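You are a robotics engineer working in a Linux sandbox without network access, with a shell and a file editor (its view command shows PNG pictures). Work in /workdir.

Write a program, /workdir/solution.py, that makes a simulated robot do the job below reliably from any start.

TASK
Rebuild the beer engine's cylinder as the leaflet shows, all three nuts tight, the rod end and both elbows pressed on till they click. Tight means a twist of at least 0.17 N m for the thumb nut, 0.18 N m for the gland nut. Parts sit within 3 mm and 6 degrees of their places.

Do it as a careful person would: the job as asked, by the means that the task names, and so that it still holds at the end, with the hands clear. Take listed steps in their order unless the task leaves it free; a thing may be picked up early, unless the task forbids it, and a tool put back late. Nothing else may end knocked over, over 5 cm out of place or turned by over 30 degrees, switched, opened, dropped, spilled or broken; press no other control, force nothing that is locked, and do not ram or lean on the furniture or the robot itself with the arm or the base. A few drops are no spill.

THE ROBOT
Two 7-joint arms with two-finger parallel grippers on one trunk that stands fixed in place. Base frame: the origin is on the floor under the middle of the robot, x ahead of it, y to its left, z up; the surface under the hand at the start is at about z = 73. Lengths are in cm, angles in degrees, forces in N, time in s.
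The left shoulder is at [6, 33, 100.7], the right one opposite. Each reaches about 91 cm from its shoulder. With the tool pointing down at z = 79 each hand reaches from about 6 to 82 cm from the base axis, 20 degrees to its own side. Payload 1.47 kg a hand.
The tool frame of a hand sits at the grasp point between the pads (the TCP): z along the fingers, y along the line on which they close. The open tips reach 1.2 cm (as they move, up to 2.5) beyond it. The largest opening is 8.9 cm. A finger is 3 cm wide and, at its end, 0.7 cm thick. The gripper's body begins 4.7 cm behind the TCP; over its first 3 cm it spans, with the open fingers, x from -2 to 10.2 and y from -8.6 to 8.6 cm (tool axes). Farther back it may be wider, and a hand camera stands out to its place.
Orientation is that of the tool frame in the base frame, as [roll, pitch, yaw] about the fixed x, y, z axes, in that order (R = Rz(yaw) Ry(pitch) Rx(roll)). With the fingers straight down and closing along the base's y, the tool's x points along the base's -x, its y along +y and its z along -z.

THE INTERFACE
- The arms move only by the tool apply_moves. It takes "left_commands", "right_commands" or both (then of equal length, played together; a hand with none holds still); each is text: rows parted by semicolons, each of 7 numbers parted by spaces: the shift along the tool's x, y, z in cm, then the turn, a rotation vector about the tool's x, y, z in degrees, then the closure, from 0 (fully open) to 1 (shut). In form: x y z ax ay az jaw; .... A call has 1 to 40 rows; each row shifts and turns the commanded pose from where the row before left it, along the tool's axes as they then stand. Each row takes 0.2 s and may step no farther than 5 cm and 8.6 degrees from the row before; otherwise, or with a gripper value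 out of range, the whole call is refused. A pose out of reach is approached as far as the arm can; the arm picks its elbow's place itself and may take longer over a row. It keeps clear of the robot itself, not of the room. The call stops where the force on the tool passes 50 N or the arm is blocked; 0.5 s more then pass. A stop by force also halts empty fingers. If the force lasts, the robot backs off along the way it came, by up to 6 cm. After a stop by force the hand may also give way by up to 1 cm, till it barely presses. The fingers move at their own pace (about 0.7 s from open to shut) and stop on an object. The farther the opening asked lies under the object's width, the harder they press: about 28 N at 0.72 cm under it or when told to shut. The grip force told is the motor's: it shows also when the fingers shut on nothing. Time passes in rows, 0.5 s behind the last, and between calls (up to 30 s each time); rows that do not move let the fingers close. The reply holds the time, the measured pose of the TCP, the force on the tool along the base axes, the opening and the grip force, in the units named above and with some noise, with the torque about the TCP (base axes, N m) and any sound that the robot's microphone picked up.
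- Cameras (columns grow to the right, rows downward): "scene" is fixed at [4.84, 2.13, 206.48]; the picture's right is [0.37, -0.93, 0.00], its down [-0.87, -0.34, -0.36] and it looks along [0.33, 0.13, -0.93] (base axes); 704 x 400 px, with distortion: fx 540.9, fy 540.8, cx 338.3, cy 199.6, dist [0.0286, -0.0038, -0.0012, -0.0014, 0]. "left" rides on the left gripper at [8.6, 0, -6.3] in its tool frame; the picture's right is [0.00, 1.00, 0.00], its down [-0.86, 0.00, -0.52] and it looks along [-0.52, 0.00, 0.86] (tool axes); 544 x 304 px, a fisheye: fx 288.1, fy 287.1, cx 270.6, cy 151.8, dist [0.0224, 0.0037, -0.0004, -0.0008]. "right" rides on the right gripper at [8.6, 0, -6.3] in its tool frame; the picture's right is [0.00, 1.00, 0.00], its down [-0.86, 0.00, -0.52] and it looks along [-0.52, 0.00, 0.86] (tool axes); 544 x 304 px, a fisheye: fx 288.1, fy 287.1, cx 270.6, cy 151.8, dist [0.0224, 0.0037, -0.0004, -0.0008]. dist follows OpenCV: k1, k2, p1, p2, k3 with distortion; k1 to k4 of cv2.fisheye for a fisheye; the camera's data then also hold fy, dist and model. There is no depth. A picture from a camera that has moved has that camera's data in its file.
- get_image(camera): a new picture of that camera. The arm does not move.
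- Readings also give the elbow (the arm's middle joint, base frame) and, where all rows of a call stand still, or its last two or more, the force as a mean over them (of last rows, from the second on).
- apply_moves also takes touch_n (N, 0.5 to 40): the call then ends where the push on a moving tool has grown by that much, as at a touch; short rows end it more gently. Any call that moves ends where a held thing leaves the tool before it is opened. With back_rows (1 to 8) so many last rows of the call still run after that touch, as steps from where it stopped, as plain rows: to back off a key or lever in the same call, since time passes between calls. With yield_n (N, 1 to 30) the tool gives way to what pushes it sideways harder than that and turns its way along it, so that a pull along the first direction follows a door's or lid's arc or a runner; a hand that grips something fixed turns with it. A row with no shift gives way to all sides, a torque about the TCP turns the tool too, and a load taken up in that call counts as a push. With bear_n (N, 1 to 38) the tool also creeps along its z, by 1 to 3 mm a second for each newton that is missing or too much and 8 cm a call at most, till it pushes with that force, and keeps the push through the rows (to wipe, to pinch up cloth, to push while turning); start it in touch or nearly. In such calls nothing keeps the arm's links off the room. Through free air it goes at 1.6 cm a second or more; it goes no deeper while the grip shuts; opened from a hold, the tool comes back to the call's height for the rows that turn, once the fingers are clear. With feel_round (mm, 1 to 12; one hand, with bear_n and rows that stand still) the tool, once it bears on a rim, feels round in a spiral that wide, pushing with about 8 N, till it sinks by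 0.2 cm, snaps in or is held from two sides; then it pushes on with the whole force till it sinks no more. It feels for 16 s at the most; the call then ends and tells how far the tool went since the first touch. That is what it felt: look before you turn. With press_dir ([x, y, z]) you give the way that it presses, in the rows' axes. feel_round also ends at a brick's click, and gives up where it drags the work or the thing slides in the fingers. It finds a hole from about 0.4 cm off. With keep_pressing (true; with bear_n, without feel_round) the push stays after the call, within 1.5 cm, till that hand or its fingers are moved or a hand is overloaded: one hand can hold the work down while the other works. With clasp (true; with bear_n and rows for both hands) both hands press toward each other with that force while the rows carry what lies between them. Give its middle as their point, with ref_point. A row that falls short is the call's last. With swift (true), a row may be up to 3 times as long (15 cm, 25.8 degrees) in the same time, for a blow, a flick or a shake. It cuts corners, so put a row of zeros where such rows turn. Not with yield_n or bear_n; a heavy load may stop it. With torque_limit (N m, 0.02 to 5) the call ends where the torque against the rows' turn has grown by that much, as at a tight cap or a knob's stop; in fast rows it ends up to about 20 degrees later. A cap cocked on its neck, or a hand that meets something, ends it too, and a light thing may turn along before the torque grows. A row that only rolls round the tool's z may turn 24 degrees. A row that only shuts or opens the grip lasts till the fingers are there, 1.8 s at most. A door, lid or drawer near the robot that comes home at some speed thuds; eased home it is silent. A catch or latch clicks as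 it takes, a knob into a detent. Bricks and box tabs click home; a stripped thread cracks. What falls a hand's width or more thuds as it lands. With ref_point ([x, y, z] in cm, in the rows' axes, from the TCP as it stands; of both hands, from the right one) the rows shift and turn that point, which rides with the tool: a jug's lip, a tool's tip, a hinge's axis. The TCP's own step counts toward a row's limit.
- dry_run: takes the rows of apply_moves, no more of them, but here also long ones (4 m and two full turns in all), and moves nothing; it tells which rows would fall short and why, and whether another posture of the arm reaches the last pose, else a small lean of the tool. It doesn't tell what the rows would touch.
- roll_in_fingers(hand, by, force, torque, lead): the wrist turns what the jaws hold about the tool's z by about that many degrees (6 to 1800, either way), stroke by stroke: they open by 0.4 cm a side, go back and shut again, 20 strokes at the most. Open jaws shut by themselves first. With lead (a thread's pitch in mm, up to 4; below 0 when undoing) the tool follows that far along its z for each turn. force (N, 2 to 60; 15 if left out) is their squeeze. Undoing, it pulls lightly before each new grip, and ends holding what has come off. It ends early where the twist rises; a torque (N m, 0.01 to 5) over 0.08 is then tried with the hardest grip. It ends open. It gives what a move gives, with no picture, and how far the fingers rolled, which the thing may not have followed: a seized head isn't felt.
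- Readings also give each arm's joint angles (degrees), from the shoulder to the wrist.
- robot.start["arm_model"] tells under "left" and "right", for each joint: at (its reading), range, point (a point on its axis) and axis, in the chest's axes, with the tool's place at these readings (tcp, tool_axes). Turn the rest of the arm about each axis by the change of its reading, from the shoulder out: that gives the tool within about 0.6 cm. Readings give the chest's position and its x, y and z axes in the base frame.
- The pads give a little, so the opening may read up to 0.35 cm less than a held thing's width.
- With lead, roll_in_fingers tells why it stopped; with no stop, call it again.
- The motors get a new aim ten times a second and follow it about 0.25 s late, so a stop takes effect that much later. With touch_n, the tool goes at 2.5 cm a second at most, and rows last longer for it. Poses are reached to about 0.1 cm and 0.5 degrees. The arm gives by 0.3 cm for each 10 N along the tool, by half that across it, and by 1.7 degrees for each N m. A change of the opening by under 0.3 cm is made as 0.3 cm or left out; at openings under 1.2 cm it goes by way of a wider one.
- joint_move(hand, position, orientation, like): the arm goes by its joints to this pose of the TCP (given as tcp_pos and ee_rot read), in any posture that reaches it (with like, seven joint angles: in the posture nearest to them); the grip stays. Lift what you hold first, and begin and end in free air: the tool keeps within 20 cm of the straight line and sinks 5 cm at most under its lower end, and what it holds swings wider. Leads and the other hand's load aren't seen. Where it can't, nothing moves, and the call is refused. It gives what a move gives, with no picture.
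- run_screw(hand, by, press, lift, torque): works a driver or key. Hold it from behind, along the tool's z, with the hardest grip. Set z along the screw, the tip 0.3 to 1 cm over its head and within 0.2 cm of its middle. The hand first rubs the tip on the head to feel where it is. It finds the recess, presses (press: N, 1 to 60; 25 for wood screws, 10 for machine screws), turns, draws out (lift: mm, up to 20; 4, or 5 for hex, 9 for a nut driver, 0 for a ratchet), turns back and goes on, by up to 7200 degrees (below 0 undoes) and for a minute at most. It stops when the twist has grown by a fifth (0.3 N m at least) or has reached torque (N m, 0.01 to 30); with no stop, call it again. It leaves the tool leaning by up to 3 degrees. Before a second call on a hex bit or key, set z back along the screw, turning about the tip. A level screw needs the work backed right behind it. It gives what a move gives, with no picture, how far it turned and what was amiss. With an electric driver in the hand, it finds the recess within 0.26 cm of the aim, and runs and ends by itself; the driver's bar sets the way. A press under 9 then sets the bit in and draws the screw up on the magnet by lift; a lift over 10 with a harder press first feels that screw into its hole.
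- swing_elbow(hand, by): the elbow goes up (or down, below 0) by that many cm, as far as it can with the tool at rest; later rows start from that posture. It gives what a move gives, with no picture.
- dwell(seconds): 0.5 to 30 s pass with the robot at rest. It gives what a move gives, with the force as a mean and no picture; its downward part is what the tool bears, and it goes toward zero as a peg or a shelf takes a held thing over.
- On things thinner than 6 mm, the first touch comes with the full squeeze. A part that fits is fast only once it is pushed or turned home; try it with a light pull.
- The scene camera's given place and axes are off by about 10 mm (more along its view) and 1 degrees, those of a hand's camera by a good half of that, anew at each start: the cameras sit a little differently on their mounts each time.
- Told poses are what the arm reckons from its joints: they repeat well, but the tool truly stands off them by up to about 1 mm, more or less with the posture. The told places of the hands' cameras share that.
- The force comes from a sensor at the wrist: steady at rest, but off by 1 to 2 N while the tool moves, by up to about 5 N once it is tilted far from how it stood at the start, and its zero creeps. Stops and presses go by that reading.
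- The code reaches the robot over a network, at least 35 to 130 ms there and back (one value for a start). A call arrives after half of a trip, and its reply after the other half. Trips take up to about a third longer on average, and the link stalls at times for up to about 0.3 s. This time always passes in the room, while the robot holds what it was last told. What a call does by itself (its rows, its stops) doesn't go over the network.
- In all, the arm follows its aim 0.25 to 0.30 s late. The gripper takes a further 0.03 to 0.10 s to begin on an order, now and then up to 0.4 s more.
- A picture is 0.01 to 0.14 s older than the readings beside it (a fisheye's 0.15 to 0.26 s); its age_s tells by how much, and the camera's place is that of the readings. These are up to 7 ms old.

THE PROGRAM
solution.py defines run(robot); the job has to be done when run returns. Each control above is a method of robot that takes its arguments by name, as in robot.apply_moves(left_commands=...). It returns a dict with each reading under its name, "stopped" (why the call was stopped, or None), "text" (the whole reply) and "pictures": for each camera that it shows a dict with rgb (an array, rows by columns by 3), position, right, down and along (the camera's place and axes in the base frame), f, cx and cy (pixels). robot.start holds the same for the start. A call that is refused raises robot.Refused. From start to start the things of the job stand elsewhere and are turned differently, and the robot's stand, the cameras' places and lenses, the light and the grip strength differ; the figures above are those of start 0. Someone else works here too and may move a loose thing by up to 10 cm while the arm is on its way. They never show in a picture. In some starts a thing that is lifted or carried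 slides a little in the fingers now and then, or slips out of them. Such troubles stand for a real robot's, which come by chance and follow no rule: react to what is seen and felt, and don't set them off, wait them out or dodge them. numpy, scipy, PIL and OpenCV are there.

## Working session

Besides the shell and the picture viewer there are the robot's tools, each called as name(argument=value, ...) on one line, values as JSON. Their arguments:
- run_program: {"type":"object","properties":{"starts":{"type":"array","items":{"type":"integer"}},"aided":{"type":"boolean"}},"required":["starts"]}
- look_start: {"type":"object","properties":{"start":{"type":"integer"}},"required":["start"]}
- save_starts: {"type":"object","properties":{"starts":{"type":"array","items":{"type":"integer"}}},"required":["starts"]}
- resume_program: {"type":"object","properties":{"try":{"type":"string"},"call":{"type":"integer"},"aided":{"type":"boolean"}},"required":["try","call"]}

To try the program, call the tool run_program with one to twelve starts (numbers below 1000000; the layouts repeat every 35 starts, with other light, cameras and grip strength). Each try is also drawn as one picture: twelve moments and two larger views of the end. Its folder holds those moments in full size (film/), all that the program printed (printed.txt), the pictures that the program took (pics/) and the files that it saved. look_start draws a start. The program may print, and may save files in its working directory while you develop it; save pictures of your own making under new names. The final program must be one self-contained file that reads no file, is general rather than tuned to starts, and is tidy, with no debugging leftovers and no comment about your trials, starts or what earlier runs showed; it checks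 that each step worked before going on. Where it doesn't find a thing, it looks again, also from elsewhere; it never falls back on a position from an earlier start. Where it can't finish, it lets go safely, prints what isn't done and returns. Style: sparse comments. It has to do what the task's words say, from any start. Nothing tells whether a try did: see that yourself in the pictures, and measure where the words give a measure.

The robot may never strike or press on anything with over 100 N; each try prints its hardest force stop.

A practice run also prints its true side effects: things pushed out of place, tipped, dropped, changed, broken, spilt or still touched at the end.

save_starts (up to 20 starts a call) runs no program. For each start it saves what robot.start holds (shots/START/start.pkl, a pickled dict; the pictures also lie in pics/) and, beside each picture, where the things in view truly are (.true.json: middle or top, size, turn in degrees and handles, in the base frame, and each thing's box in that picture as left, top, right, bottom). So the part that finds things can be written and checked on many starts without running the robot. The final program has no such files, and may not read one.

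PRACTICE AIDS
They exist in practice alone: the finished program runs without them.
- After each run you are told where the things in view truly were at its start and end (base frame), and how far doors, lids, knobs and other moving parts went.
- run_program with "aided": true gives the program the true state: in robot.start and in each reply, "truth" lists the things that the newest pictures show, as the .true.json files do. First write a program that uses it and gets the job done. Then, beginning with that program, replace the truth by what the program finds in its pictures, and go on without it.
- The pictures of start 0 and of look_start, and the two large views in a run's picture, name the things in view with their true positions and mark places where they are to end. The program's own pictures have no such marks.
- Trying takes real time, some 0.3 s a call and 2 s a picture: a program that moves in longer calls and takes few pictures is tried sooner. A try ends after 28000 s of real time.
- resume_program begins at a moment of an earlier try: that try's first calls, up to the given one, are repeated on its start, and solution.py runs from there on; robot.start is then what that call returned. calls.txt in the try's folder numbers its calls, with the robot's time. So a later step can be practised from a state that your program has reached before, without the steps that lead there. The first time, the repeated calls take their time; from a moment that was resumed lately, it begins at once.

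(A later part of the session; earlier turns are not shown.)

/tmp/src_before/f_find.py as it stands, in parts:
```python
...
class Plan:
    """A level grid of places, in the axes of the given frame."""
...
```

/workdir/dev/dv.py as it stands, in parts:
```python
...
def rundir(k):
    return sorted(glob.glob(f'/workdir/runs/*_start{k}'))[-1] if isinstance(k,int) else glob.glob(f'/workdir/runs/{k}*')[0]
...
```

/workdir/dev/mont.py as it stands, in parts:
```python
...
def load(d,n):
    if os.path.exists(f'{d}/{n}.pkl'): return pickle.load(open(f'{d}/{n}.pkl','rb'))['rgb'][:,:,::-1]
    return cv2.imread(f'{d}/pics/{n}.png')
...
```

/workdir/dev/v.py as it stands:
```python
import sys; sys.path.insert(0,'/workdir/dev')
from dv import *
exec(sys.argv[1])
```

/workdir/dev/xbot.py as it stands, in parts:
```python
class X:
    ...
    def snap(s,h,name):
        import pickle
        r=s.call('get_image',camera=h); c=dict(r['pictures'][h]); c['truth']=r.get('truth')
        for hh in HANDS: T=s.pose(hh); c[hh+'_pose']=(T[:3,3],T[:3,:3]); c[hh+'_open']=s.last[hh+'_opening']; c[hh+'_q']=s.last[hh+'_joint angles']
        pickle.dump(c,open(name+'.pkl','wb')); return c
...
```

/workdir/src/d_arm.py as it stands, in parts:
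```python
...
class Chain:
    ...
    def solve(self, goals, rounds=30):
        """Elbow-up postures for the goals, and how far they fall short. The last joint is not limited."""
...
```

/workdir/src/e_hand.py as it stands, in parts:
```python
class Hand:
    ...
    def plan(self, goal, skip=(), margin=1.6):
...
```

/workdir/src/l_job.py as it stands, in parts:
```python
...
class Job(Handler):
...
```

```bash
cd /workdir && ls -la runs/*/log.pkl | awk '{print $5, $9}' | tr '\n' ' '; cat dev/dv.py; cat dev/ed.py
```

```text
13268267 runs/006_start0/log.pkl 10765530 runs/007_start35/log.pkl 10765375 runs/008_start36/log.pkl 7741451 runs/008_start37/log.pkl 10761841 runs/008_start38/log.pkl 10761261 runs/008_start39/log.pkl 10761154 runs/008_start40/log.pkl 10767473 runs/008_start41/log.pkl 10765047 runs/008_start42/log.pkl 10765211 runs/008_start43/log.pkl 10761516 runs/008_start44/log.pkl 10761896 runs/008_start45/log.pkl 10761492 runs/008_start46/log.pkl 7741543 runs/008_start47/log.pkl 20332039 runs/009_start35/log.pkl 8077457 runs/010_start35/log.pkl 8894103 runs/011_start35/log.pkl 2557471 runs/012_start35/log.pkl 4682677 runs/013_start35/log.pkl 6274722 runs/014_start35/log.pkl 501504 runs/015_start35/log.pkl 1543002 runs/016_start35/log.pkl 1392256 runs/017_start35/log.pkl 556795 runs/018_start35/log.pkl 7275002 runs/019_start35/log.pkl 4262559 runs/020_start35/log.pkl 6907143 runs/021_start35/log.pkl 9004064 runs/022_start35/log.pkl 4639741 runs/023_start35/log.pkl 16972874 runs/024_start70/log.pkl 12460531 runs/024_start71/log.pkl 9424093 runs/024_start72/log.pkl 12452205 runs/024_start73/log.pkl 18495168 runs/024_start74/log.pkl 12449301 runs/024_start75/log.pkl 12455190 runs/024_start76/log.pkl 12465718 runs/024_start77/log.pkl 12459408 runs/024_start78/log.pkl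 12454583 runs/024_start79/log.pkl 14502251 runs/024_start80/log.pkl 19533053 runs/024_start81/log.pkl 13569908 runs/026_start71/log.pkl 13565423 runs/026_start81/log.pkl 16115448 runs/027_start81/log.pkl 10926215 runs/028_start71/log.pkl 34179981 runs/028_start81/log.pkl 17026488 runs/029_start71/log.pkl import sys,pickle,glob,os,json,time
def _load(files):
    src=''.join(open(f).read() for f in files)
    exec(compile(src,'<src>','exec'),globals())
_load(sorted(glob.glob('/workdir/src/[a-y]_*.py')))
np.set_printoptions(precision=3,suppress=True,linewidth=170)
def old_shot(d,n,mount,hand=None):
    c=pickle.load(open(f'/workdir/{d}/{n}.pkl','rb'))
    if hand is None: hand=min(HANDS,key=lambda h:norm(c[h+'_pose'][0]-c['position']))
    s=Shot(c,mount,frame(*c[hand+'_pose']),c[hand+'_open']); s.raw=c; s.name=n; return s
def draw(sights,x,sc=4,pad=12,box=None,dots=True):
    shot=sights[0].shot
    for s in sights: s.outline(x)
    uv=np.vstack([s.uv for s in sights])
    if box is None:
        lo=np.maximum(uv.min(0)-pad,0).astype(int); hi=np.minimum(uv.max(0)+pad,shot.size).astype(int)
    else: lo,hi=np.array(box[:2]),np.array(box[2:])
    im=shot.rgb[lo[1]:hi[1],lo[0]:hi[0],::-1]
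    if sc>20: sc=sc/max(im.shape[:2])
    im=cv2.resize(im,None,fx=sc,fy=sc,interpolation=cv2.INTER_CUBIC)
    if dots:
      for p in uv: cv2.circle(im,tuple(np.round(((p-lo+.5)*sc-.5)*16).astype(int)),16,(255,0,255),-1,cv2.LINE_AA,4)
    return np.ascontiguousarray(im[::-1,::-1]) if shot.fisheye else im
def tile(ims,width=1900,out='/tmp/m.png',labels=None):
    rows=[[]];w=0
    for i,im in enumerate(ims):
        im=np.ascontiguousarray(im)
        if labels: cv2.putText(im,str(labels[i]),(3,13),0,0.45,(0,0,0),3);cv2.putText(im,str(labels[i]),(3,13),0,0.45,(0,255,255),1)
        if w+im.shape[1]>width and rows[-1]: rows.append([]);w=0
        rows[-1].append(im);w+=im.shape[1]
    R=[]
    for r in rows:
        h=max(i.shape[0] for i in r); R.append(np.hstack([np.pad(i,((0,h-i.shape[0]),(0,2),(0,0))) for i in r]))
    W=max(r.shape[1] for r in R)
    cv2.imwrite(out,np.vstack([np.pad(r,((0,2),(0,W-r.shape[1]),(0,0))) for r in R]))
def measure(items,x0,spread,names,reaches=(5,4,3,2,2,1.5,1.5,1.5)):
    """items: (shot, solids(x), relative(x)); dimensions are parameters too."""
    class S(Sight):
        def __init__(s,shot,f,rel,clear=False,masked=True): Sight.__init__(s,shot,None,rel,clear=clear,masked=masked); s.f=f
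        def outline(s,x):
            s.solids=s.f(x); Sight.outline(s,x); s.x0=x.copy()
            s.eye=inv(s.relative(x))[:3,3]; s.step=max(0.08,3.0*norm(s.eye)/s.shot.focal[0])
            s.allP=np.vstack([q.edges(s.eye,s.step)[0] for q in s.solids])
            from scipy.spatial import cKDTree
            s.idx=cKDTree(s.allP).query(s.P)[1] if len(s.P) else np.zeros(0,int)
        def misses(s,x):
            P=np.vstack([q.edges(s.eye,s.step)[0] for q in s.f(x)])
            if len(P)!=len(s.allP):
                P2=np.vstack([q.edges(s.eye,s.step)[0] for q in s.f(2*s.x0-x)])
                P=2*s.allP-P2 if len(P2)==len(s.allP) else s.allP
            return ((s.shot.lens(carry(s.relative(x),P[s.idx]))-s.target)*s.normal).sum(1)
    ss=[S(*i) for i in items]
    f=Fit(ss,x0,spread,reaches)
    print(' '.join(f'{n}={v:.3f}({e:.3f})' for n,v,e in zip(names,f.x,f.error) if e>0)); print('share',np.round(f.shares,2))
    return f,ss
class Pm:
    def __init__(s,/,**k): s.names=list(k); s.x0=[v[0] for v in k.values()]; s.sp=[v[1] for v in k.values()]
    def __call__(s,x):
        class O: pass
        o=O(); o.__dict__.update(zip(s.names,x)); return o

if os.path.exists('/tmp/m.png'): os.remove('/tmp/m.png')

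def pose_of(r,h): return frame(r[h+'_tcp_pos'],Rotation.from_euler('xyz',r[h+'_ee_rot'],degrees=True).as_matrix())
def rundir(k):
    return sorted(glob.glob(f'/workdir/runs/*_start{k}'))[-1] if isinstance(k,int) else glob.glob(f'/workdir/runs/{k}*')[0]
def load_log(k): return pickle.load(open(rundir(k)+'/log.pkl','rb'))
def log_shots(log,mounts=None):
    mounts=mounts or {h:np.zeros(6) for h in HANDS+('scene',)}
    out=[];last=log[0][2]
    for i,(name,kw,r) in enumerate(log):
        if isinstance(r,dict) and 'left_tcp_pos' in r: last=r
        if name=='get_image':
            c=kw['camera']
            s=Shot(r['pictures'][c],mounts[c]) if c=='scene' else Shot(r['pictures'][c],mounts[c],pose_of(last,c),last[c+'_opening'])
            s.cam=c;s.call=i;s.truth=r.get('truth'); out.append(s)
    return out
def survey_data(k):
    f=f'/tmp/sv_{k}.pkl'
    log=pickle.load(open(sorted(glob.glob(f'/workdir/runs/*_start{k}'))[0]+'/log.pkl','rb'))
    if os.path.exists(f):
        mounts,base=pickle.load(open(f,'rb')); shots=log_shots(log,mounts)
    else:
        shots=log_shots(log); base=pickle.load(open('/tmp/fix.pkl','rb'))[k%35]; base[2,3]=73
        mounts={'scene':np.zeros(6)}
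        for h in HANDS:
            m=[s for s in shots if s.cam==h]
            if m: base=calibrate(m,base).pose; mounts[h]=m[0].mount
        pickle.dump((mounts,base),open(f,'wb')); shots=log_shots(log,mounts)
    st=log[0][2]; truth={}
    for r in [st]+[r for n,_,r in log if n=='get_image']:
        tr=r.get('truth') or []
        for t in (tr if isinstance(tr,list) else sum(tr.values(),[])): truth[(t['name'],tuple(t['centre']))]=t
    return [s for s in shots if s.cam!='scene'],base,[t for t in truth.values() if 'stopper' not in t['name']],[s for s in shots if s.cam=='scene']
def show_fits(k,lo=0,hi=10**9,sc=380,tags=None,plain=False):
    log=load_log(k); b,fits=pickle.load(open(rundir(k)+'/fits.pkl','rb')); ims=[];labs=[]
    for n,tag,call,uv,share in fits:
        if not lo<=n<=hi or (tags and tag not in tags) or call<=b: continue
        r=log[call-b][2]; rgb=list(r['pictures'].values())[0]['rgb']
        l=np.maximum(uv.min(0)-25,0).astype(int); h=np.minimum(uv.max(0)+25,(544,304)).astype(int)
        im=(255*(rgb[l[1]:h[1],l[0]:h[0],::-1]/255.)**0.75).astype(np.uint8); f=sc/max(im.shape[:2])
        im=cv2.resize(im,None,fx=f,fy=f,interpolation=cv2.INTER_CUBIC)
        if not plain:
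          for p in uv: cv2.circle(im,tuple(np.round(((p-l+.5)*f-.5)*16).astype(int)),14,(255,0,255),-1,cv2.LINE_AA,4)
        ims.append(im[::-1,::-1]); labs.append(f'{call} {tag} {share:.2f}')
    tile(ims,labels=labs)
def show_pics(k,calls=None,lo=0,hi=10**9,f=0.85):
    log=load_log(k); b,_=pickle.load(open(rundir(k)+'/fits.pkl','rb')); ims=[];labs=[]
    for i,(n,kw,r) in enumerate(log):
        if n=='get_image' and (i+b in calls if calls else lo<=i+b<=hi):
            im=(255*(list(r['pictures'].values())[0]['rgb'][...,::-1]/255.)**0.75).astype(np.uint8)
            im=cv2.resize(im,None,fx=f,fy=f,interpolation=cv2.INTER_CUBIC)
            ims.append(im if kw['camera']=='scene' else im[::-1,::-1]); labs.append(i+b)
    tile(ims,labels=labs)
def truths(k,name,lo=0,hi=10**9):
    log=load_log(k); b,_=pickle.load(open(rundir(k)+'/fits.pkl','rb')); last=None
    for i,(n,kw,r) in enumerate(log):
        if isinstance(r,dict) and lo<=i+b<=hi:
            t=[(t['centre'],t['yaw'],t['tilt']) for t in r.get('truth') or [] if t['name'].endswith(name)]
            if t and t!=last: print(i+b,n,t); last=t
def calls(k,lo,hi,h='left'):
    log=load_log(k); b,_=pickle.load(open(rundir(k)+'/fits.pkl','rb'))
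    for i,(n,kw,r) in enumerate(log):
        if not lo<=i+b<=hi: continue
        if n=='get_image': print(i+b,'pic',kw['camera']); continue
        if isinstance(r,str): print(i+b,n,'REFUSED',r); continue
        rows=(kw.get(h+'_commands') or '').split(';')
        print(i+b,n[:5],len(rows),{a:(round(v,2) if isinstance(v,float) else v) for a,v in kw.items() if 'commands' not in a} or '',np.round(r[h+'_tcp_pos'],2),np.round(r[h+'_ee_rot'],1),'op',r[h+'_opening'],r[h+'_grasp_force'],'F',r[h+'_wrist_force'],'M',r[h+'_moment'],'STOP' if r.get('stopped') else '')
def run_state(k):
    fs=glob.glob(rundir(k)+'/state_*.pkl') or glob.glob('/workdir/runs/009*/state_survey.pkl')
    return pickle.load(open(fs[0],'rb'))
def run_shots(k,st=None):
    st=st or run_state(k); log=load_log(k); b,_=pickle.load(open(rundir(k)+'/fits.pkl','rb'))
    m={h['name']:h['mount'] for h in st['hands']}; m['scene']=np.zeros(6)
    return {s.call+b:s for s in log_shots(log,m)}, {h['name']:h['base'] for h in st['hands']}

def cell_of(k,tag='00'):
    d=rundir(k); st=pickle.load(open(f'{d}/state_{tag}.pkl','rb')); log=load_log(k)
    class R: pass
    r=R(); r.start=dict(log[0][2],arm_model=st['model']); c=Job(r)
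    for h,x in zip(c.hands,st['hands']): h.__dict__.update(x)
    for t,x in zip(c.things,st['things']): t.__dict__.update(x)
    c.workers=[h for h in c.hands if h.name in st['workers']]; c.floor=st['floor']
    c.plan=Plan(st['origin'],(-36,34),(-42,58),0.2); c.top=np.unpackbits(st['top'])[:c.plan.P[...,0].size].reshape(c.plan.P.shape[:2])
    b,_=pickle.load(open(d+'/fits.pkl','rb'))
    m={h.name:h.mount for h in c.hands}; m['scene']=np.zeros(6)
    c.log={i+b:x for i,x in enumerate(log)}
    return c,{s.call+b:s for s in log_shots(log,m)}
def part_of(c,name,i=0): return [p for p in c.parts if p.name==name][i]
def draw_on(shots,part,pose=None,sc=380):
    T=part.pose if pose is None else pose; ims=[]
    for s in shots:
        try: ims.append(draw([Sight(s,part.solids,lambda x,s=s: inv(s.place())@T,clear=part.name=='barrel')],0,sc,25))
        except Exception as e: pass
    return ims
def sub(f,a,b,n=1):
    f=f if '/' in f else __import__('glob').glob(f'/workdir/src/{f}_*.py')[0]
    s=open(f).read(); assert s.count(a)>=1,(f,a); open(f,'w').write(s.replace(a,b) if n==0 else s.replace(a,b,n))
def cut(f,start,end,new):
    f=f if '/' in f else __import__('glob').glob(f'/workdir/src/{f}_*.py')[0]
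    a=open(f).read(); i=a.index(start); j=a.index(end,i) if end else len(a); open(f,'w').write(a[:i]+new+a[j:])
```

```bash
cd /workdir && grep -v "  fit" runs/030_start81/notes.txt | grep -v TORQUE | cut -c1-190 | sed -n '/# barrel/,/# piston/p' | head -70;  grep -v "  fit" runs/030_start72/notes.txt | cut -c1-250 | sed -n '/# rod_end/,$p'; grep -n "force" runs/030_start81/notes.txt | cut -c1-250 | head
```

```text
[130] # barrel
[130] move barrel left p0 w5.4 s4.3 
[138] close True 5.29 27.7 err [0.06 0.06 0.02] tilt 0/0
[140]   ~ heard: thud | stopped in row 6: the held thing left the tool; the commanded pose is now the measured one
[140] !! barrel: the barrel has left the fingers
[149] sought [('barrel', array([ 5.4, 14.5,  2.6]), 90, '(5.4,14.6,-0.1-5.5 y59 t90)')] merit 0.55 n 586
[149] move barrel left p50 w5.4 s1.8 
[157] close True 5.4 24.3 err [-0.07 -0.01  0.04] tilt 90/90
[160] hold err [0.02 0.06 0.1 ] tilt 180/0
[164]   ~ stopped in row 8: TOUCH
[164] lower 0.44 [-0.16 -0.15  0.2 ] err [-0.03  0.03  0.09] tilt 180/0
[170] sidestep True [65.06  7.06] err [-0.03  0.    0.06] tilt 180/0
[171] lower -0.05 [-0.77  0.08  1.45] err [-0.04  0.01  0.08] tilt 180/0
[172] hold err [-1.21  0.02  0.16] tilt 180/17
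[174] hold err [-1.16 -0.06  0.15] tilt 180/17
[176] hold err [-1.13  0.03  0.44] tilt 163/0
[179]   ~ stopped in row 3: TOUCH
[179] lower 1.24 [ 0.24 -0.02 -0.23] err [-1.15 -0.05  0.49] tilt 162/0
[185] sidestep True [65.24  7.02] err [-1.1   0.02  0.47] tilt 162/0
[186]   ~ stopped in row 4: TOUCH
[186] lower 0.85 [-0.06  0.28  1.17] err [-1.13 -0.06  0.47] tilt 162/0
[191] sidestep True [65.11  7.01] err [-1.19 -0.07  0.52] tilt 162/0
[192]   ~ stopped in row 7: TOUCH
[192] lower 0.86 [-0.07 -0.17  1.27] err [-1.19 -0.01  0.47] tilt 161/0
[197] sidestep True [64.99  6.96] err [-1.14 -0.02  0.48] tilt 161/0
[198]   ~ stopped in row 8: TOUCH
[198] lower 0.33 [-0.64 -0.2   1.26] err [-1.16  0.01  0.5 ] tilt 161/0
[199] hold err [-1.66  0.01 -0.03] tilt 161/4
[201] hold err [-1.62 -0.01 -0.2 ] tilt 161/2
[206]   ~ stopped in row 4: TOUCH
[206] lower 1.00 [0.33 0.36 1.51] err [-1.6   0.04 -0.19] tilt 159/0
[211] sidestep True [65.13  7.03] err [-1.66 -0.01 -0.16] tilt 158/0
[212]   ~ stopped in row 5: TOUCH
[212] lower 0.98 [0.54 0.2  0.82] err [-1.66 -0.05 -0.17] tilt 159/0
[217] sidestep True [65.26  7.06] err [-1.66 -0.05 -0.15] tilt 159/0
[218]   ~ stopped in row 5: TOUCH
[218] lower 0.96 [-0.26 -0.34  1.65] err [-1.6  -0.05 -0.14] tilt 159/0
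[223] sidestep True [65.37  6.99] err [-1.69  0.02 -0.11] tilt 158/0
[224]   ~ stopped in row 4: TOUCH
[224] lower 0.97 [-0.78  0.17  1.88] err [-1.65 -0.   -0.15] tilt 158/0
[229] sidestep True [65.46  7.08] err [-1.66  0.   -0.14] tilt 158/0
[230]   ~ stopped in row 5: TOUCH
[230] lower 0.95 [ 1.53 -0.52  1.07] err [-1.68 -0.02 -0.13] tilt 157/0
[235] sidestep True [65.59  7.05] err [-1.75 -0.05 -0.18] tilt 156/0
[236]   ~ stopped in row 3: TOUCH
[236] lower 0.93 [ 0.8  -0.22  0.27] err [-1.76 -0.02 -0.11] tilt 156/0
[242] sidestep True [65.69  6.97] err [-1.71  0.04 -0.16] tilt 156/0
[243]   ~ stopped in row 3: TOUCH
[243] lower 0.94 [-0.35  0.75  1.21] err [-1.77  0.01 -0.12] tilt 155/1
[249] sidestep True [65.82  6.99] err [-1.79 -0.05 -0.19] tilt 155/0
[249] !! barrel: the barrel does not go in
[253] hold err [-1.46  1.39 -0.08] tilt 155/1
[258]   ~ stopped in row 3: TOUCH
[258] lower 0.42 [ 0.37 -0.52  1.33] err [-1.41  1.42 -0.02] tilt 154/0
[260] move barrel left p0 w5.4 s4.3 
[272] sought [('barrel', array([-2.1, 39.8,  2.6]), 91, '(-2.0,39.8,-0.2-5.6 y-136 t90)')] merit 0.54 n 575
[272] move barrel left p50 w5.4 s2.3 
[280] close True 5.37 23.0 err [-0.03 -0.09 -0.  ] tilt 90/90
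[282]   ~ heard: thud | stopped in row 5: the held thing left the tool; the commanded pose is now the measured one
[282] !! barrel: the barrel has left the fingers
[291] sought [('barrel', array([-7.7, 40.4,  2.6]), 90, '(-7.7,40.4,-0.8-6.2 y-130 t90)')] merit 0.53 n 419
[291] move barrel left p50 w5.4 s2.3 
[301] close True 5.4 22.9 err [ 0.01 -0.03  0.  ] tilt 90/90
[303]   ~ heard: thud | stopped in row 6: the held thing left the tool; the commanded pose is now the measured one
[303] !! barrel: the barrel has left the fingers
[312] sought [('barrel', array([-13.5,  40.8,   2.6]), 90, '(-13.5,40.9,-1.0-6.5 y-122 t90)')] merit 0.59 n 378
[312] move barrel left p50 w5.4 s7.5 via [-16.  36.   0.]
[322] close True 5.29 28.1 err [ 0.06 -0.01  0.02] tilt 90/90
[325] hold err [-0.03 -0.05 -0.  ] tilt 0/0
[328]   ~ stopped in row 7: TOUCH
[1767] # rod_end
[1767] move rod end right p52 w1.9 s3.9 
[1769]   ~ the right wrist leant on something, up to 84 N | stops so far: 1 | stopped in row 21: the arm was blocked; the commanded pose is now the measured one
[1769] !! rod_end: the right hand was stopped on its way: stopped in row 21 (right hand): the arm was blocked; the commanded pose is now the measured one
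[1769] move rod end right p52 w1.9 s3.9 
[1770]   ~ the right wrist leant on something, up to 7 N | stops so far: 1
[1771]   ~ the right wrist leant on something, up to 6 N | stops so far: 1
[1773]   ~ stops so far: 1
[1775]   ~ stops so far: 1
[1776]   ~ stops so far: 1
[1777]   ~ stops so far: 1
[1777] close True 1.87 23.0 err [ 0.03 -0.05  0.03] tilt 97/97
[1778]   ~ stops so far: 1
[1779]   ~ stops so far: 1
[1780] hold err [-0.03  0.27  0.07] tilt 1/5
[1781]   ~ stops so far: 1
[1782] hold err [-0.05  0.33  0.11] tilt 5/0
[1783]   ~ stops so far: 1
[1784]   ~ stops so far: 1
[1785]   ~ stops so far: 1 | stopped in row 9: TOUCH
[1785] lower 0.75 [ 0.85 -0.45  0.05] err [-0.04  0.25  0.03] tilt 5/0
[1786]   ~ stops so far: 1
[1787]   ~ stops so far: 1
[1788]   ~ stops so far: 1
[1789]   ~ heard: snap | stops so far: 1
[1790]   ~ stops so far: 1
[1791]   ~ stops so far: 1
[1792]   ~ stops so far: 1
[1793]   ~ stops so far: 1
[1794]   ~ stops so far: 1
[1795]   ~ stops so far: 1
[1796]   ~ stops so far: 1
[1796] press True 0.71:6 0.47:11 0.37:17 -0.09:15 -0.09:10 -0.09:6 -0.08:5 -0.08:3 -0.08:2 -0.08:1 -0.08:1 err [-0.05  0.31  0.06] tilt 5/0
[1797]   ~ stops so far: 1
[1798]   ~ stops so far: 1
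[1799] seated rod end (-0.0,0.1,22.9-26.7 y-45 t5) saw (array([-0.01,  0.07,  0.02]), 'tilt 2 yaw 0.0') merit 0.56 n 68
[1799] == state 17
[1799] !! all done
[1800]   ~ stops so far: 1
[1800] !! real 7205 cpu 75
296:[453]   ~ stops so far: 1, the hardest at 50 N | stopped in row 1: the force on the tool passed its limit at 50 N (the readings are from after the stop); the commanded pose is now the measured one
```

```bash
cd /workdir && ls runs/030_start72 | tr '\n' ' '; sed -n '1755,1775p' runs/030_start72/calls.txt; grep -v "  fit" runs/030_start81/notes.txt | grep -v TORQUE | grep -v "~ stops so far: 1, the hardest at 50 N$" | sed 's/stops so far: 1, the hardest at 50 N | //' | cut -c1-190 | sed -n '/^\[328/,/# first_nut/p' | head -70
```

```text
calls.txt film.png fits.pkl notes.txt printed.txt solution.py state_01.pkl state_02.pkl state_03.pkl state_04.pkl state_05.pkl state_06.pkl state_07.pkl state_08.pkl state_09.pkl state_10.pkl state_11.pkl state_12.pkl state_13.pkl state_14.pkl state_15.pkl state_16.pkl state_17.pkl 1755 2722.0 s apply_moves
1756 2723.2 s apply_moves
1757 2724.5 s apply_moves
1758 2725.7 s apply_moves
1759 2726.9 s apply_moves
1760 2728.1 s apply_moves
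1761 2729.4 s apply_moves
1762 2730.6 s apply_moves
1763 2731.8 s apply_moves
1764 2733.1 s apply_moves
1765 2734.1 s apply_moves
1766 2735.9 s apply_moves
1767 2736.0 s get_image
1768 2737.8 s apply_moves
1769 2742.7 s apply_moves
1770 2744.0 s apply_moves
1771 2745.9 s apply_moves
1772 2746.0 s get_image
1773 2747.4 s apply_moves
1774 2747.5 s get_image
1775 2748.6 s apply_moves
[328]   ~ stopped in row 7: TOUCH
[328] lower -0.02 [-0.08  0.3   1.56] err [ 0.02 -0.04  0.02] tilt 0/0
[330] move barrel left p0 w5.4 s4.3 
[338] close True 5.37 24.0 err [0.03 0.07 0.03] tilt 0/0
[341] hold err [ 0.07 -0.03  0.04] tilt 0/0
[346]   ~ stopped in row 8: TOUCH
[346] lower 0.48 [-0.28 -0.06  1.06] err [ 0.04 -0.06  0.05] tilt 1/0
[352] sidestep True [65.83  7.01] err [ 0.05 -0.06  0.07] tilt 1/0
[353] lower -0.05 [-0.23  0.42  1.62] err [ 0.02 -0.07  0.08] tilt 0/0
[354] hold err [-0.   -0.05  0.07] tilt 0/0
[366] press True -0.05:4 -0.05:7 -0.05:10 -0.06:12 -0.06:15 -0.06:10 -0.06:7 -0.05:5 -0.06:4 -0.06:4 -0.05:3 -0.05:2 err [0.02 0.03 0.07] tilt 0/1
[369] seated barrel (-0.1,0.1,3.3-15.0 y-79 t0) saw (array([-0.03,  0.05, -0.02]), 'tilt 0 yaw 0.0') merit 0.27 n 270
[369] == state 05
[369] # piston
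[369] move piston left p10 w1.0 s4.1 
[377] close True 0.97 28.0 err [-0.01 -0.07  0.  ] tilt 0/0
[380] hold err [ 0.04 -0.08  0.  ] tilt 0/0
[384] lower -0.01 [0.03 0.2  2.74] err [-0.03 -0.04 -0.02] tilt 0/0
[387] seated piston (-0.1,0.0,3.2-24.2 y-107 t0) saw (array([-0.01,  0.02, -0.05]), 'tilt 0 yaw 0.0') merit 0.50 n 208
[387] == state 06
[387] # flap
[393] tip [-0.05  0.    0.  ] (-0.1,0.0,3.2-24.2 y-107 t0)
[393] move piston flap left p0 w3.4 s4.2 
[401] close True 3.24 9.4 err [-0.07  0.02  0.  ] tilt 0/0
[404] hold err [-0.05 -0.    0.06] tilt 0/0
[409] lower 12.85 [-0.04 -0.07 -0.04] err [-0.05 -0.05  0.02] tilt 1/0
[410]   ~ heard: thud
[412] seated piston flap (-0.1,0.1,6.0-6.8 y-18 t0) saw None merit 0.13 n 60
[416] seated piston flap (-0.1,0.1,6.0-6.8 y-18 t0) saw (array([ 0.03, -0.02, -0.15]), 'tilt 0 yaw 0.0') merit 0.00 n 0
[416] == state 07
[416] # upper_seal
[416] move barrel seal right p50 w0.6 s2.2 
[427] close True 0.49 26.3 err [-0.25 -0.22 -0.04] tilt 1/1
[430] hold err [-0.13  0.07 -0.22] tilt 2/2
[435]   ~ stopped in row 32: TOUCH
[435] lower 0.89 [0.46 0.01 0.53] err [-0.14  0.1  -0.28] tilt 3/0
[438] seated barrel seal (0.0,0.1,14.9-15.7 y-95 t1) saw (array([-0.03,  0.03,  0.07]), 'tilt 0 yaw 0.0') merit 0.51 n 193
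[446]   ~ stopped in row 11: TOUCH
[453]   ~ stopped in row 1: the force on the tool passed its limit at 50 N (the readings are from after the stop); the commanded pose is now the measured one
[453] press True 0.60:6 0.59:12 0.58:16 0.55:21 0.38:26 0.35:29 0.11:1 
[456] seated barrel seal (-0.1,0.1,14.4-15.1 y-95 t0) saw (array([-0.02,  0.04,  0.12]), 'tilt 1 yaw -0.0') merit 0.91 n 232
[456] == state 08
[456] # top_end
[460] tip [-0.01 -0.01  0.  ] (-0.1,0.0,3.2-24.2 y-107 t0)
[460] move top end right p15 w2.6 s3.2 
[470] close True 2.59 24.4 err [-0.11  0.06  0.01] tilt 0/0
[473] hold err [-0.02  0.04 -0.05] tilt 0/0
[477] lower -0.04 [-0.62 -0.1   2.27] err [0.   0.12 0.  ] tilt 0/0
[490] press True -0.03:5 -0.04:7 -0.04:9 -0.04:11 -0.04:13 -0.04:15 -0.04:12 -0.04:9 -0.04:7 -0.04:6 -0.04:5 -0.04:4 -0.04:2 err [0.01 0.03 0.  ] tilt 0/0
[493] seated top end (-1.5,0.0,15.1-19.5 y-90 t0) saw (array([-0.03,  0.  ,  0.13]), 'tilt 0 yaw 0.2') merit 0.60 n 404
[493] == state 09
[493] # first_nut
```

View /workdir/runs/030_start72/film.png

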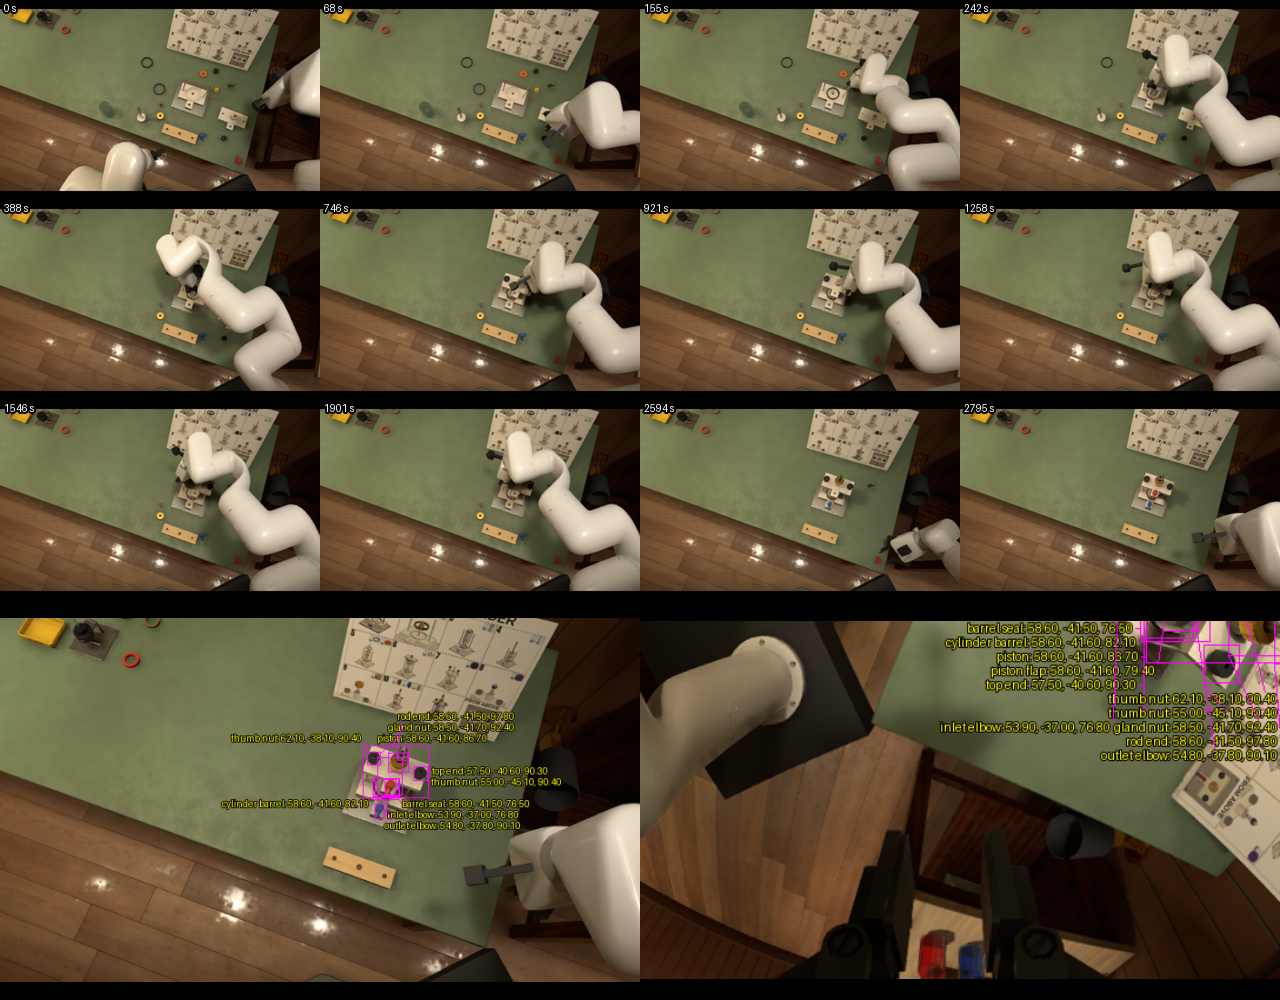

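```bash
cd /workdir && cat src/c_models.py | sed -n '1,175p' | grep -n "def body_depth" ; sed -n '/def tip_reach/,$p' src/c_models.py src/b_shot.py src/a_geom.py | head -90; grep -n "LEAFLET\|TOWER" src/c_models.py
```

```text
148:def body_depth(P, opening):
def tip_reach(opening):
    """How far the finger tips stand beyond the TCP."""
    return math.sqrt(5.5 ** 2 - (opening / 2 - 0.9) ** 2) - 2.99


def finger_hulls(opening):
    tip, half = tip_reach(opening), opening / 2
    pad = [(x, half + y, tip - z) for x in (-1.6, 1.6) for y, z in ((0, 0), (0.75, 0), (0, 4.0), (1.35, 4.0))]
    link = [(x, half + y, tip - z) for x in (-1.6, 1.6) for y, z in ((0.2, 3.6), (1.8, 3.6), (-1, 7), (3.6, 6.5))]
    return [np.array(h) * (1, side, 1) for h in (pad, link) for side in (-1, 1)]


# ---------------------------------------------------------------- fitting models to edges

class Sight:
    """A body in a shot. relative(x) gives the body's pose in the camera's axes for parameters x."""

    def __init__(self, shot, solids, relative, screens=(), clear=False, masked=True):
        self.shot, self.image, self.solids, self.relative = shot, shot.smooth, solids, relative
        self.screens, self.clear, self.masked = screens, clear, masked

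    def outline(self, x):
        shot, T = self.shot, self.relative(x)
        eye = inv(T)[:3, 3]
        step = max(0.08, 3.0 * norm(eye) / shot.focal[0])
        parts = [s.edges(eye, step) for s in self.solids]
        P, tangent = np.vstack([p for p, _ in parts]), np.vstack([t for _, t in parts])
        uv = shot.lens(carry(T, P))
        keep = shot.sees(uv, 3) if self.masked else ((uv > 3) & (uv < shot.size - 4)).all(1)
        P, tangent, uv = P[keep], tangent[keep], uv[keep]
        keep = np.ones(len(P), bool)
        if len(P) and not self.clear:
            keep &= ~hidden(self.solids, P, eye)
        keep[keep] = ~screened(self.screens, carry(shot.place() @ T, P[keep]), shot.place()[:3, 3])
        self.P, tangent, self.uv = P[keep], tangent[keep], uv[keep]
        self.along = unit(shot.lens(carry(T, self.P + 0.01 * tangent)) - self.uv)
        self.normal = self.along[:, ::-1] * (1, -1)

    def profiles(self, reach):
        """The strength of the colour step at half-pixel offsets across each outline point."""
        offsets = np.arange(-reach - 1, reach + 1.01, 0.5)
        line = self.uv[:, None] + offsets[:, None] * self.normal[:, None]
        colour = sum(sample(self.image, line + k * self.along[:, None]) for k in (-1, 0, 1)) / 3
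        step = np.linalg.norm(colour[:, 2:] - colour[:, :-2], axis=2)
        return offsets[1:-1], step, step / (colour[:, 1:-1].mean(2) + 40)

    def match(self, x, reach):
        self.outline(x)
        if not len(self.P):
            self.target, self.weight = self.uv, np.zeros(0)
            return
        offsets, step, contrast = self.profiles(reach)
        a, b, c = step[:, :-2], step[:, 1:-1], step[:, 2:]
        offsets, contrast = offsets[1:-1], contrast[:, 1:-1]
        merit = ((b >= a) & (b > c)) * np.sqrt(contrast) * np.exp(-0.6 * (offsets / reach) ** 2)
        i, j = np.arange(len(b)), merit.argmax(1)
        a, b, c = a[i, j], b[i, j], c[i, j]
        offset = offsets[j] + 0.25 * np.clip((c - a) / (2 * b - a - c + 1e-6), -1, 1)
        self.target = self.uv + offset[:, None] * self.normal
        self.weight = (merit[i, j] > 0) * np.clip((contrast[i, j] - 0.025) / 0.08, 0, 1)

    def misses(self, x):
        return ((self.shot.lens(carry(self.relative(x), self.P)) - self.target) * self.normal).sum(1)


class Fit:
    """Gauss-Newton on the edges of several sights, with a Gaussian prior of the given spread."""

    def __init__(self, sights, start, spread, reaches=(5, 4, 3, 2, 2, 1.5), centre=None, matched=False):
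        x, spread = np.array(start, float), np.array(spread, float)
        centre = x.copy() if centre is None else np.array(centre, float)
        free = np.flatnonzero(spread > 0)
        stiff = 1 / spread[free] ** 2
        for reach in reaches:
            for s in () if matched else sights:
                s.match(x, reach)
            weight = np.concatenate([s.weight for s in sights])
            miss = np.concatenate([s.misses(x) for s in sights])
            J = np.stack([np.concatenate([s.misses(x + 1e-3 * np.eye(len(x))[k]) for s in sights]) - miss
                          for k in free], 1) * 1e3
            d = np.zeros(len(free))
            for scale in (0.6, 0.4, 0.3, 0.3):
                w = 0.5 * weight / (1 + ((miss + J @ d) / (scale * reach)) ** 2) ** 2
                H = (J.T * w) @ J + np.diag(stiff)
                d = -np.linalg.solve(H, (J.T * w) @ miss + stiff * (x - centre)[free])
            x[free] += d
        self.x, self.count = x, len(miss)
        self.error = np.zeros(len(x))
        self.error[free] = np.sqrt(np.diag(np.linalg.inv(H)))
        self.shares = [float(np.mean(s.weight * (abs(s.misses(x)) < 0.9))) if len(s.weight) else 0.0 for s in sights]
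29:TOWER = [Lathe([(3.2, 2.9), (15.1, 2.9)]), Box((-3.1, -6.3, 15.1), (3.1, 6.3, 18.3)), Box((-7, -1.5, 15.1), (-3.1, 1.5, 18.7)),
31:LEAFLET = [Box((0, -21.15, 0), (0.05, 21.15, 30))]
32:LEAFLET_LEAN = 28.4
```

```bash
cd /workdir && cat >> dev/dv.py <<'E'
def cell_no_log(k,tag):
    d=rundir(k); st=pickle.load(open(f'{d}/state_{tag}.pkl','rb')); n=int(d.split('start')[-1])
    class R: pass
    r=R(); r.start=dict(pickle.load(open(f'/workdir/shots/{n%35}/start.pkl','rb')),arm_model=st['model']); c=Job(r)
    for h,x in zip(c.hands,st['hands']):
        h.__dict__.update(x); put_hand(h,h.aim)
    for t,x in zip(c.things,st['things']): t.__dict__.update(x)
    c.workers=[h for h in c.hands if h.name in st['workers']]; c.floor=st['floor']
    c.plan=Plan(st['origin'],(-36,34),(-42,58),0.2); c.top=np.unpackbits(st['top'])[:c.plan.P[...,0].size].reshape(c.plan.P.shape[:2])
    return c
def put_hand(h,T):
    r=h.cell.reply; h.aim=T; r[h.name+'_tcp_pos']=T[:3,3]; r[h.name+'_ee_rot']=Rotation.from_matrix(T[:3,:3]).as_euler('xyz',degrees=True)
    r[h.name+'_opening']=h.asked; r[h.name+'_joint angles']=h.chain.solve([T])[0][0]
E
python3 dev/v.py "
c=cell_no_log('030_start72','16'); p=part_of(c,'rod end'); h=c.hands[1]; B=inv(c.base.pose)
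m=c.next_move(p,seat_at(ROD_TOP - 1.2, [ROD_TOP], host=c.fitted('piston'), force=24)); print(m.grip.pitch,m.score,carry(B,p.centre),'shoulder',carry(B,h.chain.shoulder),'leaflet',B@c.leaflet.pose)
h.asked=m.grip.gap; put_hand(h,h.aim)
g=m.take@shift(z=-HOVER); path=[h.aim]+h.plan(g); q,_=h.chain.solve(path); _,P,A=h.chain.forward(q)
for i,T in enumerate(path):
    out=[]
    for a,b,r in h.links(np.array([T]),P[i:i+1],A[i:i+1]):
        d=[(float((rod_depth(t.balls()[None,:,:3],a[:,None],b[:,None],r)-t.balls()[:,3]).min()),t.name) for t in c.things if t.pose is not None]
        out.append('%.1f %s'%min(d))
    d=[(float((body_depth(carry(inv(T),t.balls()[:,:3]),h.asked)-t.balls()[:,3]).min()),t.name) for t in c.things if t.pose is not None]
    print(i,carry(B,T[:3,3]).round(1),q[i].round(),'body %.1f %s'%min(d),out[0],out[1],'rodtip in tool',carry(inv(T)@c.base.pose,(0,0,24.2)).round(1))
"
```

```text
52.00000000008954 3.8938217589471584 [ 11.49  -16.562   0.868] shoulder [-43.276 -31.027  27.714] leaflet [[ 0.879 -0.033  0.475 20.993]
 [ 0.029  0.999  0.016 -0.943]
 [-0.476  0.     0.88   0.222]
 [ 0.     0.     0.     1.   ]]
0 [-4.6  0.  29.9] [ -6.   3.   0. 103.   0.  74.  39.] body 7.7 piston 25.9 piston 26.8 piston rodtip in tool [ 4.6 -0.   5.7]
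1 [-3.6 -1.  29.4] [ -9.   4.   0. 103.   2.  73.  29.] body 6.9 piston 25.3 piston 26.3 piston rodtip in tool [ 3.8 -0.4  5.2]
2 [-2.7 -2.  29. ] [-11.   5.   0. 103.   5.  73.  19.] body 6.2 piston 24.8 piston 25.8 piston rodtip in tool [ 3.2 -1.   4.7]
3 [-1.7 -3.  28.5] [-14.   5.   0. 103.   7.  73.  10.] body 5.8 piston 24.4 piston 25.3 piston rodtip in tool [ 2.8 -1.8  4.4]
4 [-0.8 -4.  28. ] [-16.   7.   0. 102.   9.  74.  -0.] body 5.5 piston 24.2 piston 24.9 piston rodtip in tool [ 2.6 -2.7  4.1]
5 [ 0.2 -5.  27.5] [-19.   8.   0. 101.  11.  74. -10.] body 5.3 piston 24.1 piston 24.6 piston rodtip in tool [ 2.6 -3.6  4. ]
6 [ 1.1 -6.  27. ] [-21.   9.   0. 100.  13.  75. -19.] body 5.3 piston 24.2 piston 24.4 piston rodtip in tool [ 2.9 -4.6  3.9]
7 [ 2.1 -7.  26.5] [-24.  11.   0.  99.  15.  76. -29.] body 5.5 piston 24.5 piston 24.3 piston rodtip in tool [ 3.5 -5.6  4. ]
8 [ 3.1 -8.  26. ] [-26.  13.   0.  97.  17.  77. -38.] body 6.0 piston 24.9 piston 24.4 piston rodtip in tool [ 4.3 -6.4  4.2]
9 [ 4.  -9.  25.5] [-28.  15.   0.  95.  19.  79. -47.] body 6.8 piston 25.5 piston 24.7 piston rodtip in tool [ 5.3 -7.2  4.5]
10 [  5. -10.  25.] [-30.  18.   0.  93.  20.  80. -56.] body 7.8 piston 26.1 piston 25.0 piston rodtip in tool [ 6.6 -7.7  4.9]
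11 [  5.9 -11.   24.5] [-32.  20.   0.  90.  22.  82. -65.] body 9.1 piston 26.0 leaflet 25.6 piston rodtip in tool [ 8.  -8.   5.4]
12 [  6.9 -12.1  24. ] [-34.  23.   0.  87.  23.  84. -73.] body 10.4 thumb nut 24.3 leaflet 26.2 piston rodtip in tool [ 9.6 -8.1  6. ]
13 [  7.8 -13.1  23.5] [-36.  26.   0.  84.  24.  87. -81.] body 11.0 thumb nut 22.6 leaflet 27.0 piston rodtip in tool [11.2 -7.9  6.7]
14 [  8.8 -14.1  23. ] [-38.  29.   0.  80.  26.  89. -89.] body 11.9 thumb nut 20.9 leaflet 27.0 leaflet rodtip in tool [12.9 -7.3  7.5]
15 [  9.8 -15.1  22.5] [-40.  33.   0.  76.  27.  92. -97.] body 13.0 thumb nut 19.3 leaflet 25.7 leaflet rodtip in tool [14.6 -6.5  8.4]
16 [ 10.7 -16.1  22. ] [ -42.   36.    0.   72.   28.   95. -105.] body 13.5 leaflet 17.9 leaflet 24.3 leaflet rodtip in tool [16.1 -5.3  9.5]
17 [ 11.7 -17.1  21.5] [ -43.   40.    0.   67.   29.   98. -112.] body 12.5 leaflet 16.6 leaflet 23.0 leaflet rodtip in tool [17.6 -3.8 10.6]
18 [ 12.6 -18.1  21. ] [ -45.   45.    0.   60.   30.  102. -119.] body 11.6 leaflet 15.5 leaflet 21.7 leaflet rodtip in tool [18.8 -2.1 11.8]
19 [ 13.6 -19.1  20.5] [ -47.   51.    0.   53.   31.  106. -125.] body 10.6 leaflet 14.7 leaflet 20.5 leaflet rodtip in tool [19.8 -0.1 13.1]
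20 [ 14.5 -20.1  20. ] [ -48.   58.    0.   42.   33.  111. -130.] body 9.6 leaflet 14.1 leaflet 19.5 leaflet rodtip in tool [20.5  2.1 14.5]
21 [ 14.5 -20.1  17. ] [ -48.   58.    0.   47.   32.  107. -133.] body 8.2 leaflet 12.5 leaflet 17.5 leaflet rodtip in tool [22.6  2.1 12.3]
22 [ 14.5 -20.1  13.9] [ -48.   59.    0.   50.   32.  104. -135.] body 6.8 leaflet 11.3 leaflet 15.8 leaflet rodtip in tool [24.8  2.1 10.2]
23 [ 14.5 -20.1  10.9] [ -47.   60.    0.   51.   32.  101. -136.] body 5.4 leaflet 10.3 leaflet 14.3 leaflet rodtip in tool [26.9  2.1  8.1]
24 [ 14.5 -20.1   7.8] [ -47.   63.    0.   52.   31.   98. -138.] body 4.0 leaflet 9.4 leaflet 12.9 leaflet rodtip in tool [29.   2.1  5.9]
```

```bash
cd /workdir && python3 dev/v.py "
c=cell_no_log('030_start72','16'); p=part_of(c,'rod end'); h=c.hands[1]; B=inv(c.base.pose)
m=c.next_move(p,seat_at(ROD_TOP - 1.2, [ROD_TOP], host=c.fitted('piston'), force=24))
h.asked=m.grip.gap; put_hand(h,h.aim)
g=m.take@shift(z=-HOVER); path=[h.aim]+h.plan(g); q,_=h.chain.solve(path); _,P,A=h.chain.forward(q)
for i in (0,10,16,18,20,21,22,24):
    print(i,'tcp',path[i][:3,3].round(),'flange',carry(path[i],(0,0,-24.7)).round(),'wrist',P[i,5].round(),'elbow',P[i,3].round(),'| fix flange',carry(B@path[i],(0,0,-24.7)).round(),carry(B,P[i,5]).round(),carry(B,P[i,3]).round())
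print(c.base.pose)
"; sed -n '140,170p' src/c_models.py; grep -v "  fit" runs/030_start72/notes.txt | cut -c1-200 | sed -n '/# outlet/,/# rod_end/p'; grep -l "leant" runs/*/notes.txt runs/*/printed.txt
```

```text
0 tcp [ 55. -38. 103.] flange [ 55. -38. 128.] wrist [ 48. -38. 128.] elbow [ 13. -34. 130.] | fix flange [-5.  0. 55.] [-10.  -5.  55.] [-38. -27.  57.]
10 tcp [ 55. -52.  98.] flange [ 54. -62. 121.] wrist [ 48. -58. 122.] elbow [ 18. -40. 127.] | fix flange [ 11. -17.  48.] [  4. -19.  49.] [-30. -27.  54.]
16 tcp [ 55. -61.  95.] flange [ 54. -75. 115.] wrist [ 48. -71. 118.] elbow [ 22. -47. 121.] | fix flange [ 20. -27.  42.] [ 13. -28.  45.] [-22. -30.  48.]
18 tcp [ 55. -63.  94.] flange [ 54. -79. 113.] wrist [ 48. -75. 116.] elbow [ 23. -50. 118.] | fix flange [ 23. -30.  40.] [ 16. -31.  43.] [-19. -31.  45.]
20 tcp [ 55. -66.  93.] flange [ 53. -84. 110.] wrist [ 48. -80. 114.] elbow [ 24. -54. 112.] | fix flange [ 26. -33.  37.] [ 19. -34.  41.] [-16. -33.  39.]
21 tcp [ 55. -66.  90.] flange [ 53. -84. 107.] wrist [ 48. -79. 111.] elbow [ 24. -53. 112.] | fix flange [ 26. -33.  34.] [ 19. -34.  38.] [-16. -32.  39.]
22 tcp [ 55. -66.  87.] flange [ 53. -84. 104.] wrist [ 48. -79. 108.] elbow [ 25. -54. 112.] | fix flange [ 26. -33.  31.] [ 19. -34.  35.] [-16. -32.  39.]
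24 tcp [ 55. -66.  81.] flange [ 53. -84.  98.] wrist [ 49. -79. 102.] elbow [ 25. -54. 110.] | fix flange [ 26. -33.  25.] [ 19. -34.  29.] [-15. -32.  37.]
[[  0.708   0.707   0.     58.529]
 [ -0.707   0.708   0.    -41.621]
 [  0.      0.      1.     73.006]
 [  0.      0.      0.      1.   ]]

def finger_depth(P, opening):
    P = np.stack([P[..., 0], abs(P[..., 1]), P[..., 2]], -1)
    tip, half = tip_reach(opening), opening / 2
    return np.minimum(slab(P, (-1.6, half, tip - 1.4), (1.6, half + 0.7, tip)),
                      slab(P, (-1.6, half, tip - 4), (1.6, half + 1.3, tip - 1.2)))


def body_depth(P, opening):
    """Distance of points in the tool's axes from all of the hand behind the finger pads."""
    x, y, z = P[..., 0], abs(P[..., 1]), P[..., 2]
    P = np.stack([x, y, z], -1)
    tip, half = tip_reach(opening), opening / 2
    knuckle = 5.2 + 0.385 * opening
    links = np.maximum(slab(P, (-1.5, min(half + 0.2, 1.4), -8.5), (1.5, knuckle, tip - 3.8)),
                       0.62 * (y - half - 1.8) + 0.78 * (z - tip + 3.8))
    thick = np.interp(z, (-15, -4.7), (3.75, 2.3))
    body = slab(np.stack([abs(x) - thick, y, z], -1), (-9, -9, -15.5), (0, 5.1, -4.6))
    wrist = np.maximum(np.hypot(x, y) - np.interp(z, (-19, -15), (4.6, 4.0)), np.maximum(z + 15, -29 - z))
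    camera = rod_depth(P, np.array([8.7, 0, -7.3]), np.array([9.3, 0, -8.2]), 1.9)
    bracket = rod_depth(P, np.array([3.0, 0, -12.2]), np.array([9, 0, -8.5]), 0.8)
    return np.min([links, body, wrist, camera, bracket, slab(P, (-5.7, -1, -11.7), (0, 1.7, -8))], axis=0)


def hand_corners(opening):
    """Balls at the hand's outermost places, behind the finger pads."""
    balls = [(8.7, 0, -7.3, 1.9), (9.3, 0, -8.2, 1.9), (0, 0, -19, 4.6), (0, 0, -24.7, 4.8)]
    for y in (-1, 1):
        balls += [(-2.3, 5.1 * y, -4.6, 0), (2.3, 5.1 * y, -4.6, 0), (-5.7, 1.7 * y, -8, 0),
                  (0, (4.4 + 0.385 * opening) * y, -5, 0.9)]
    return np.array(balls)
[1683] # outlet_elbow
[1683] move outlet elbow right p55 w3.3 s5.8 via [-20.    6.    1.1]
[1693] close False 4.37 0.1 
[1693] move outlet elbow right p55 w3.3 s5.8 via [-20.    6.    1.1]
[1703] sought [('outlet elbow', array([-21.7, -27. ,   0.7]), 90, '(-21.7,-26.9,-0.5-1.9 y57 t90)')] merit 0.85 n 200
[1703] move outlet elbow right p55 w3.3 s5.8 via [-20.    6.    1.1]
[1711] close True 3.31 22.8 err [0.02 0.03 0.  ] tilt 90/90
[1714] hold err [-0.06 -0.03  0.03] tilt 1/0
[1719] lower 0.40 [ 0.68 -0.04  0.09] err [-0.06 -0.   -0.  ] tilt 1/0
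[1721] move outlet elbow right p0 w1.8 s2.6 
[1731] close True 1.79 24.7 err [0.05 0.05 0.03] tilt 0/1
[1734] hold err [ 0.02  0.05 -0.  ] tilt 1/0
[1739]   ~ stopped in row 12: TOUCH
[1739] lower 0.10 [0.15 0.02 1.01] err [0.02 0.01 0.  ] tilt 1/0
[1743] press True 0.09:3 0.09:5 0.09:3 0.09:3 err [-0.03  0.    0.01] tilt 1/0
[1746] seated outlet elbow (-5.3,0.1,15.5-18.8 y-90 t0) saw (array([ 0.01, -0.04, -0.  ]), 'tilt 1 yaw -0.6') merit 0.70 n 80
[1758]   ~ heard: snap
[1764] press True 0.11:5 0.10:8 0.10:11 0.06:14 0.05:16 -0.03:19 -0.03:12 -0.03:7 -0.02:5 -0.02:4 -0.02:3 -0.02:3 
[1767] seated outlet elbow (-5.3,0.1,15.4-18.7 y-90 t0) saw (array([ 0.  , -0.02, -0.03]), 'tilt 0 yaw -1.5') merit 0.85 n 64
[1767] == state 16
[1767] # rod_end
runs/030_start72/notes.txt
```

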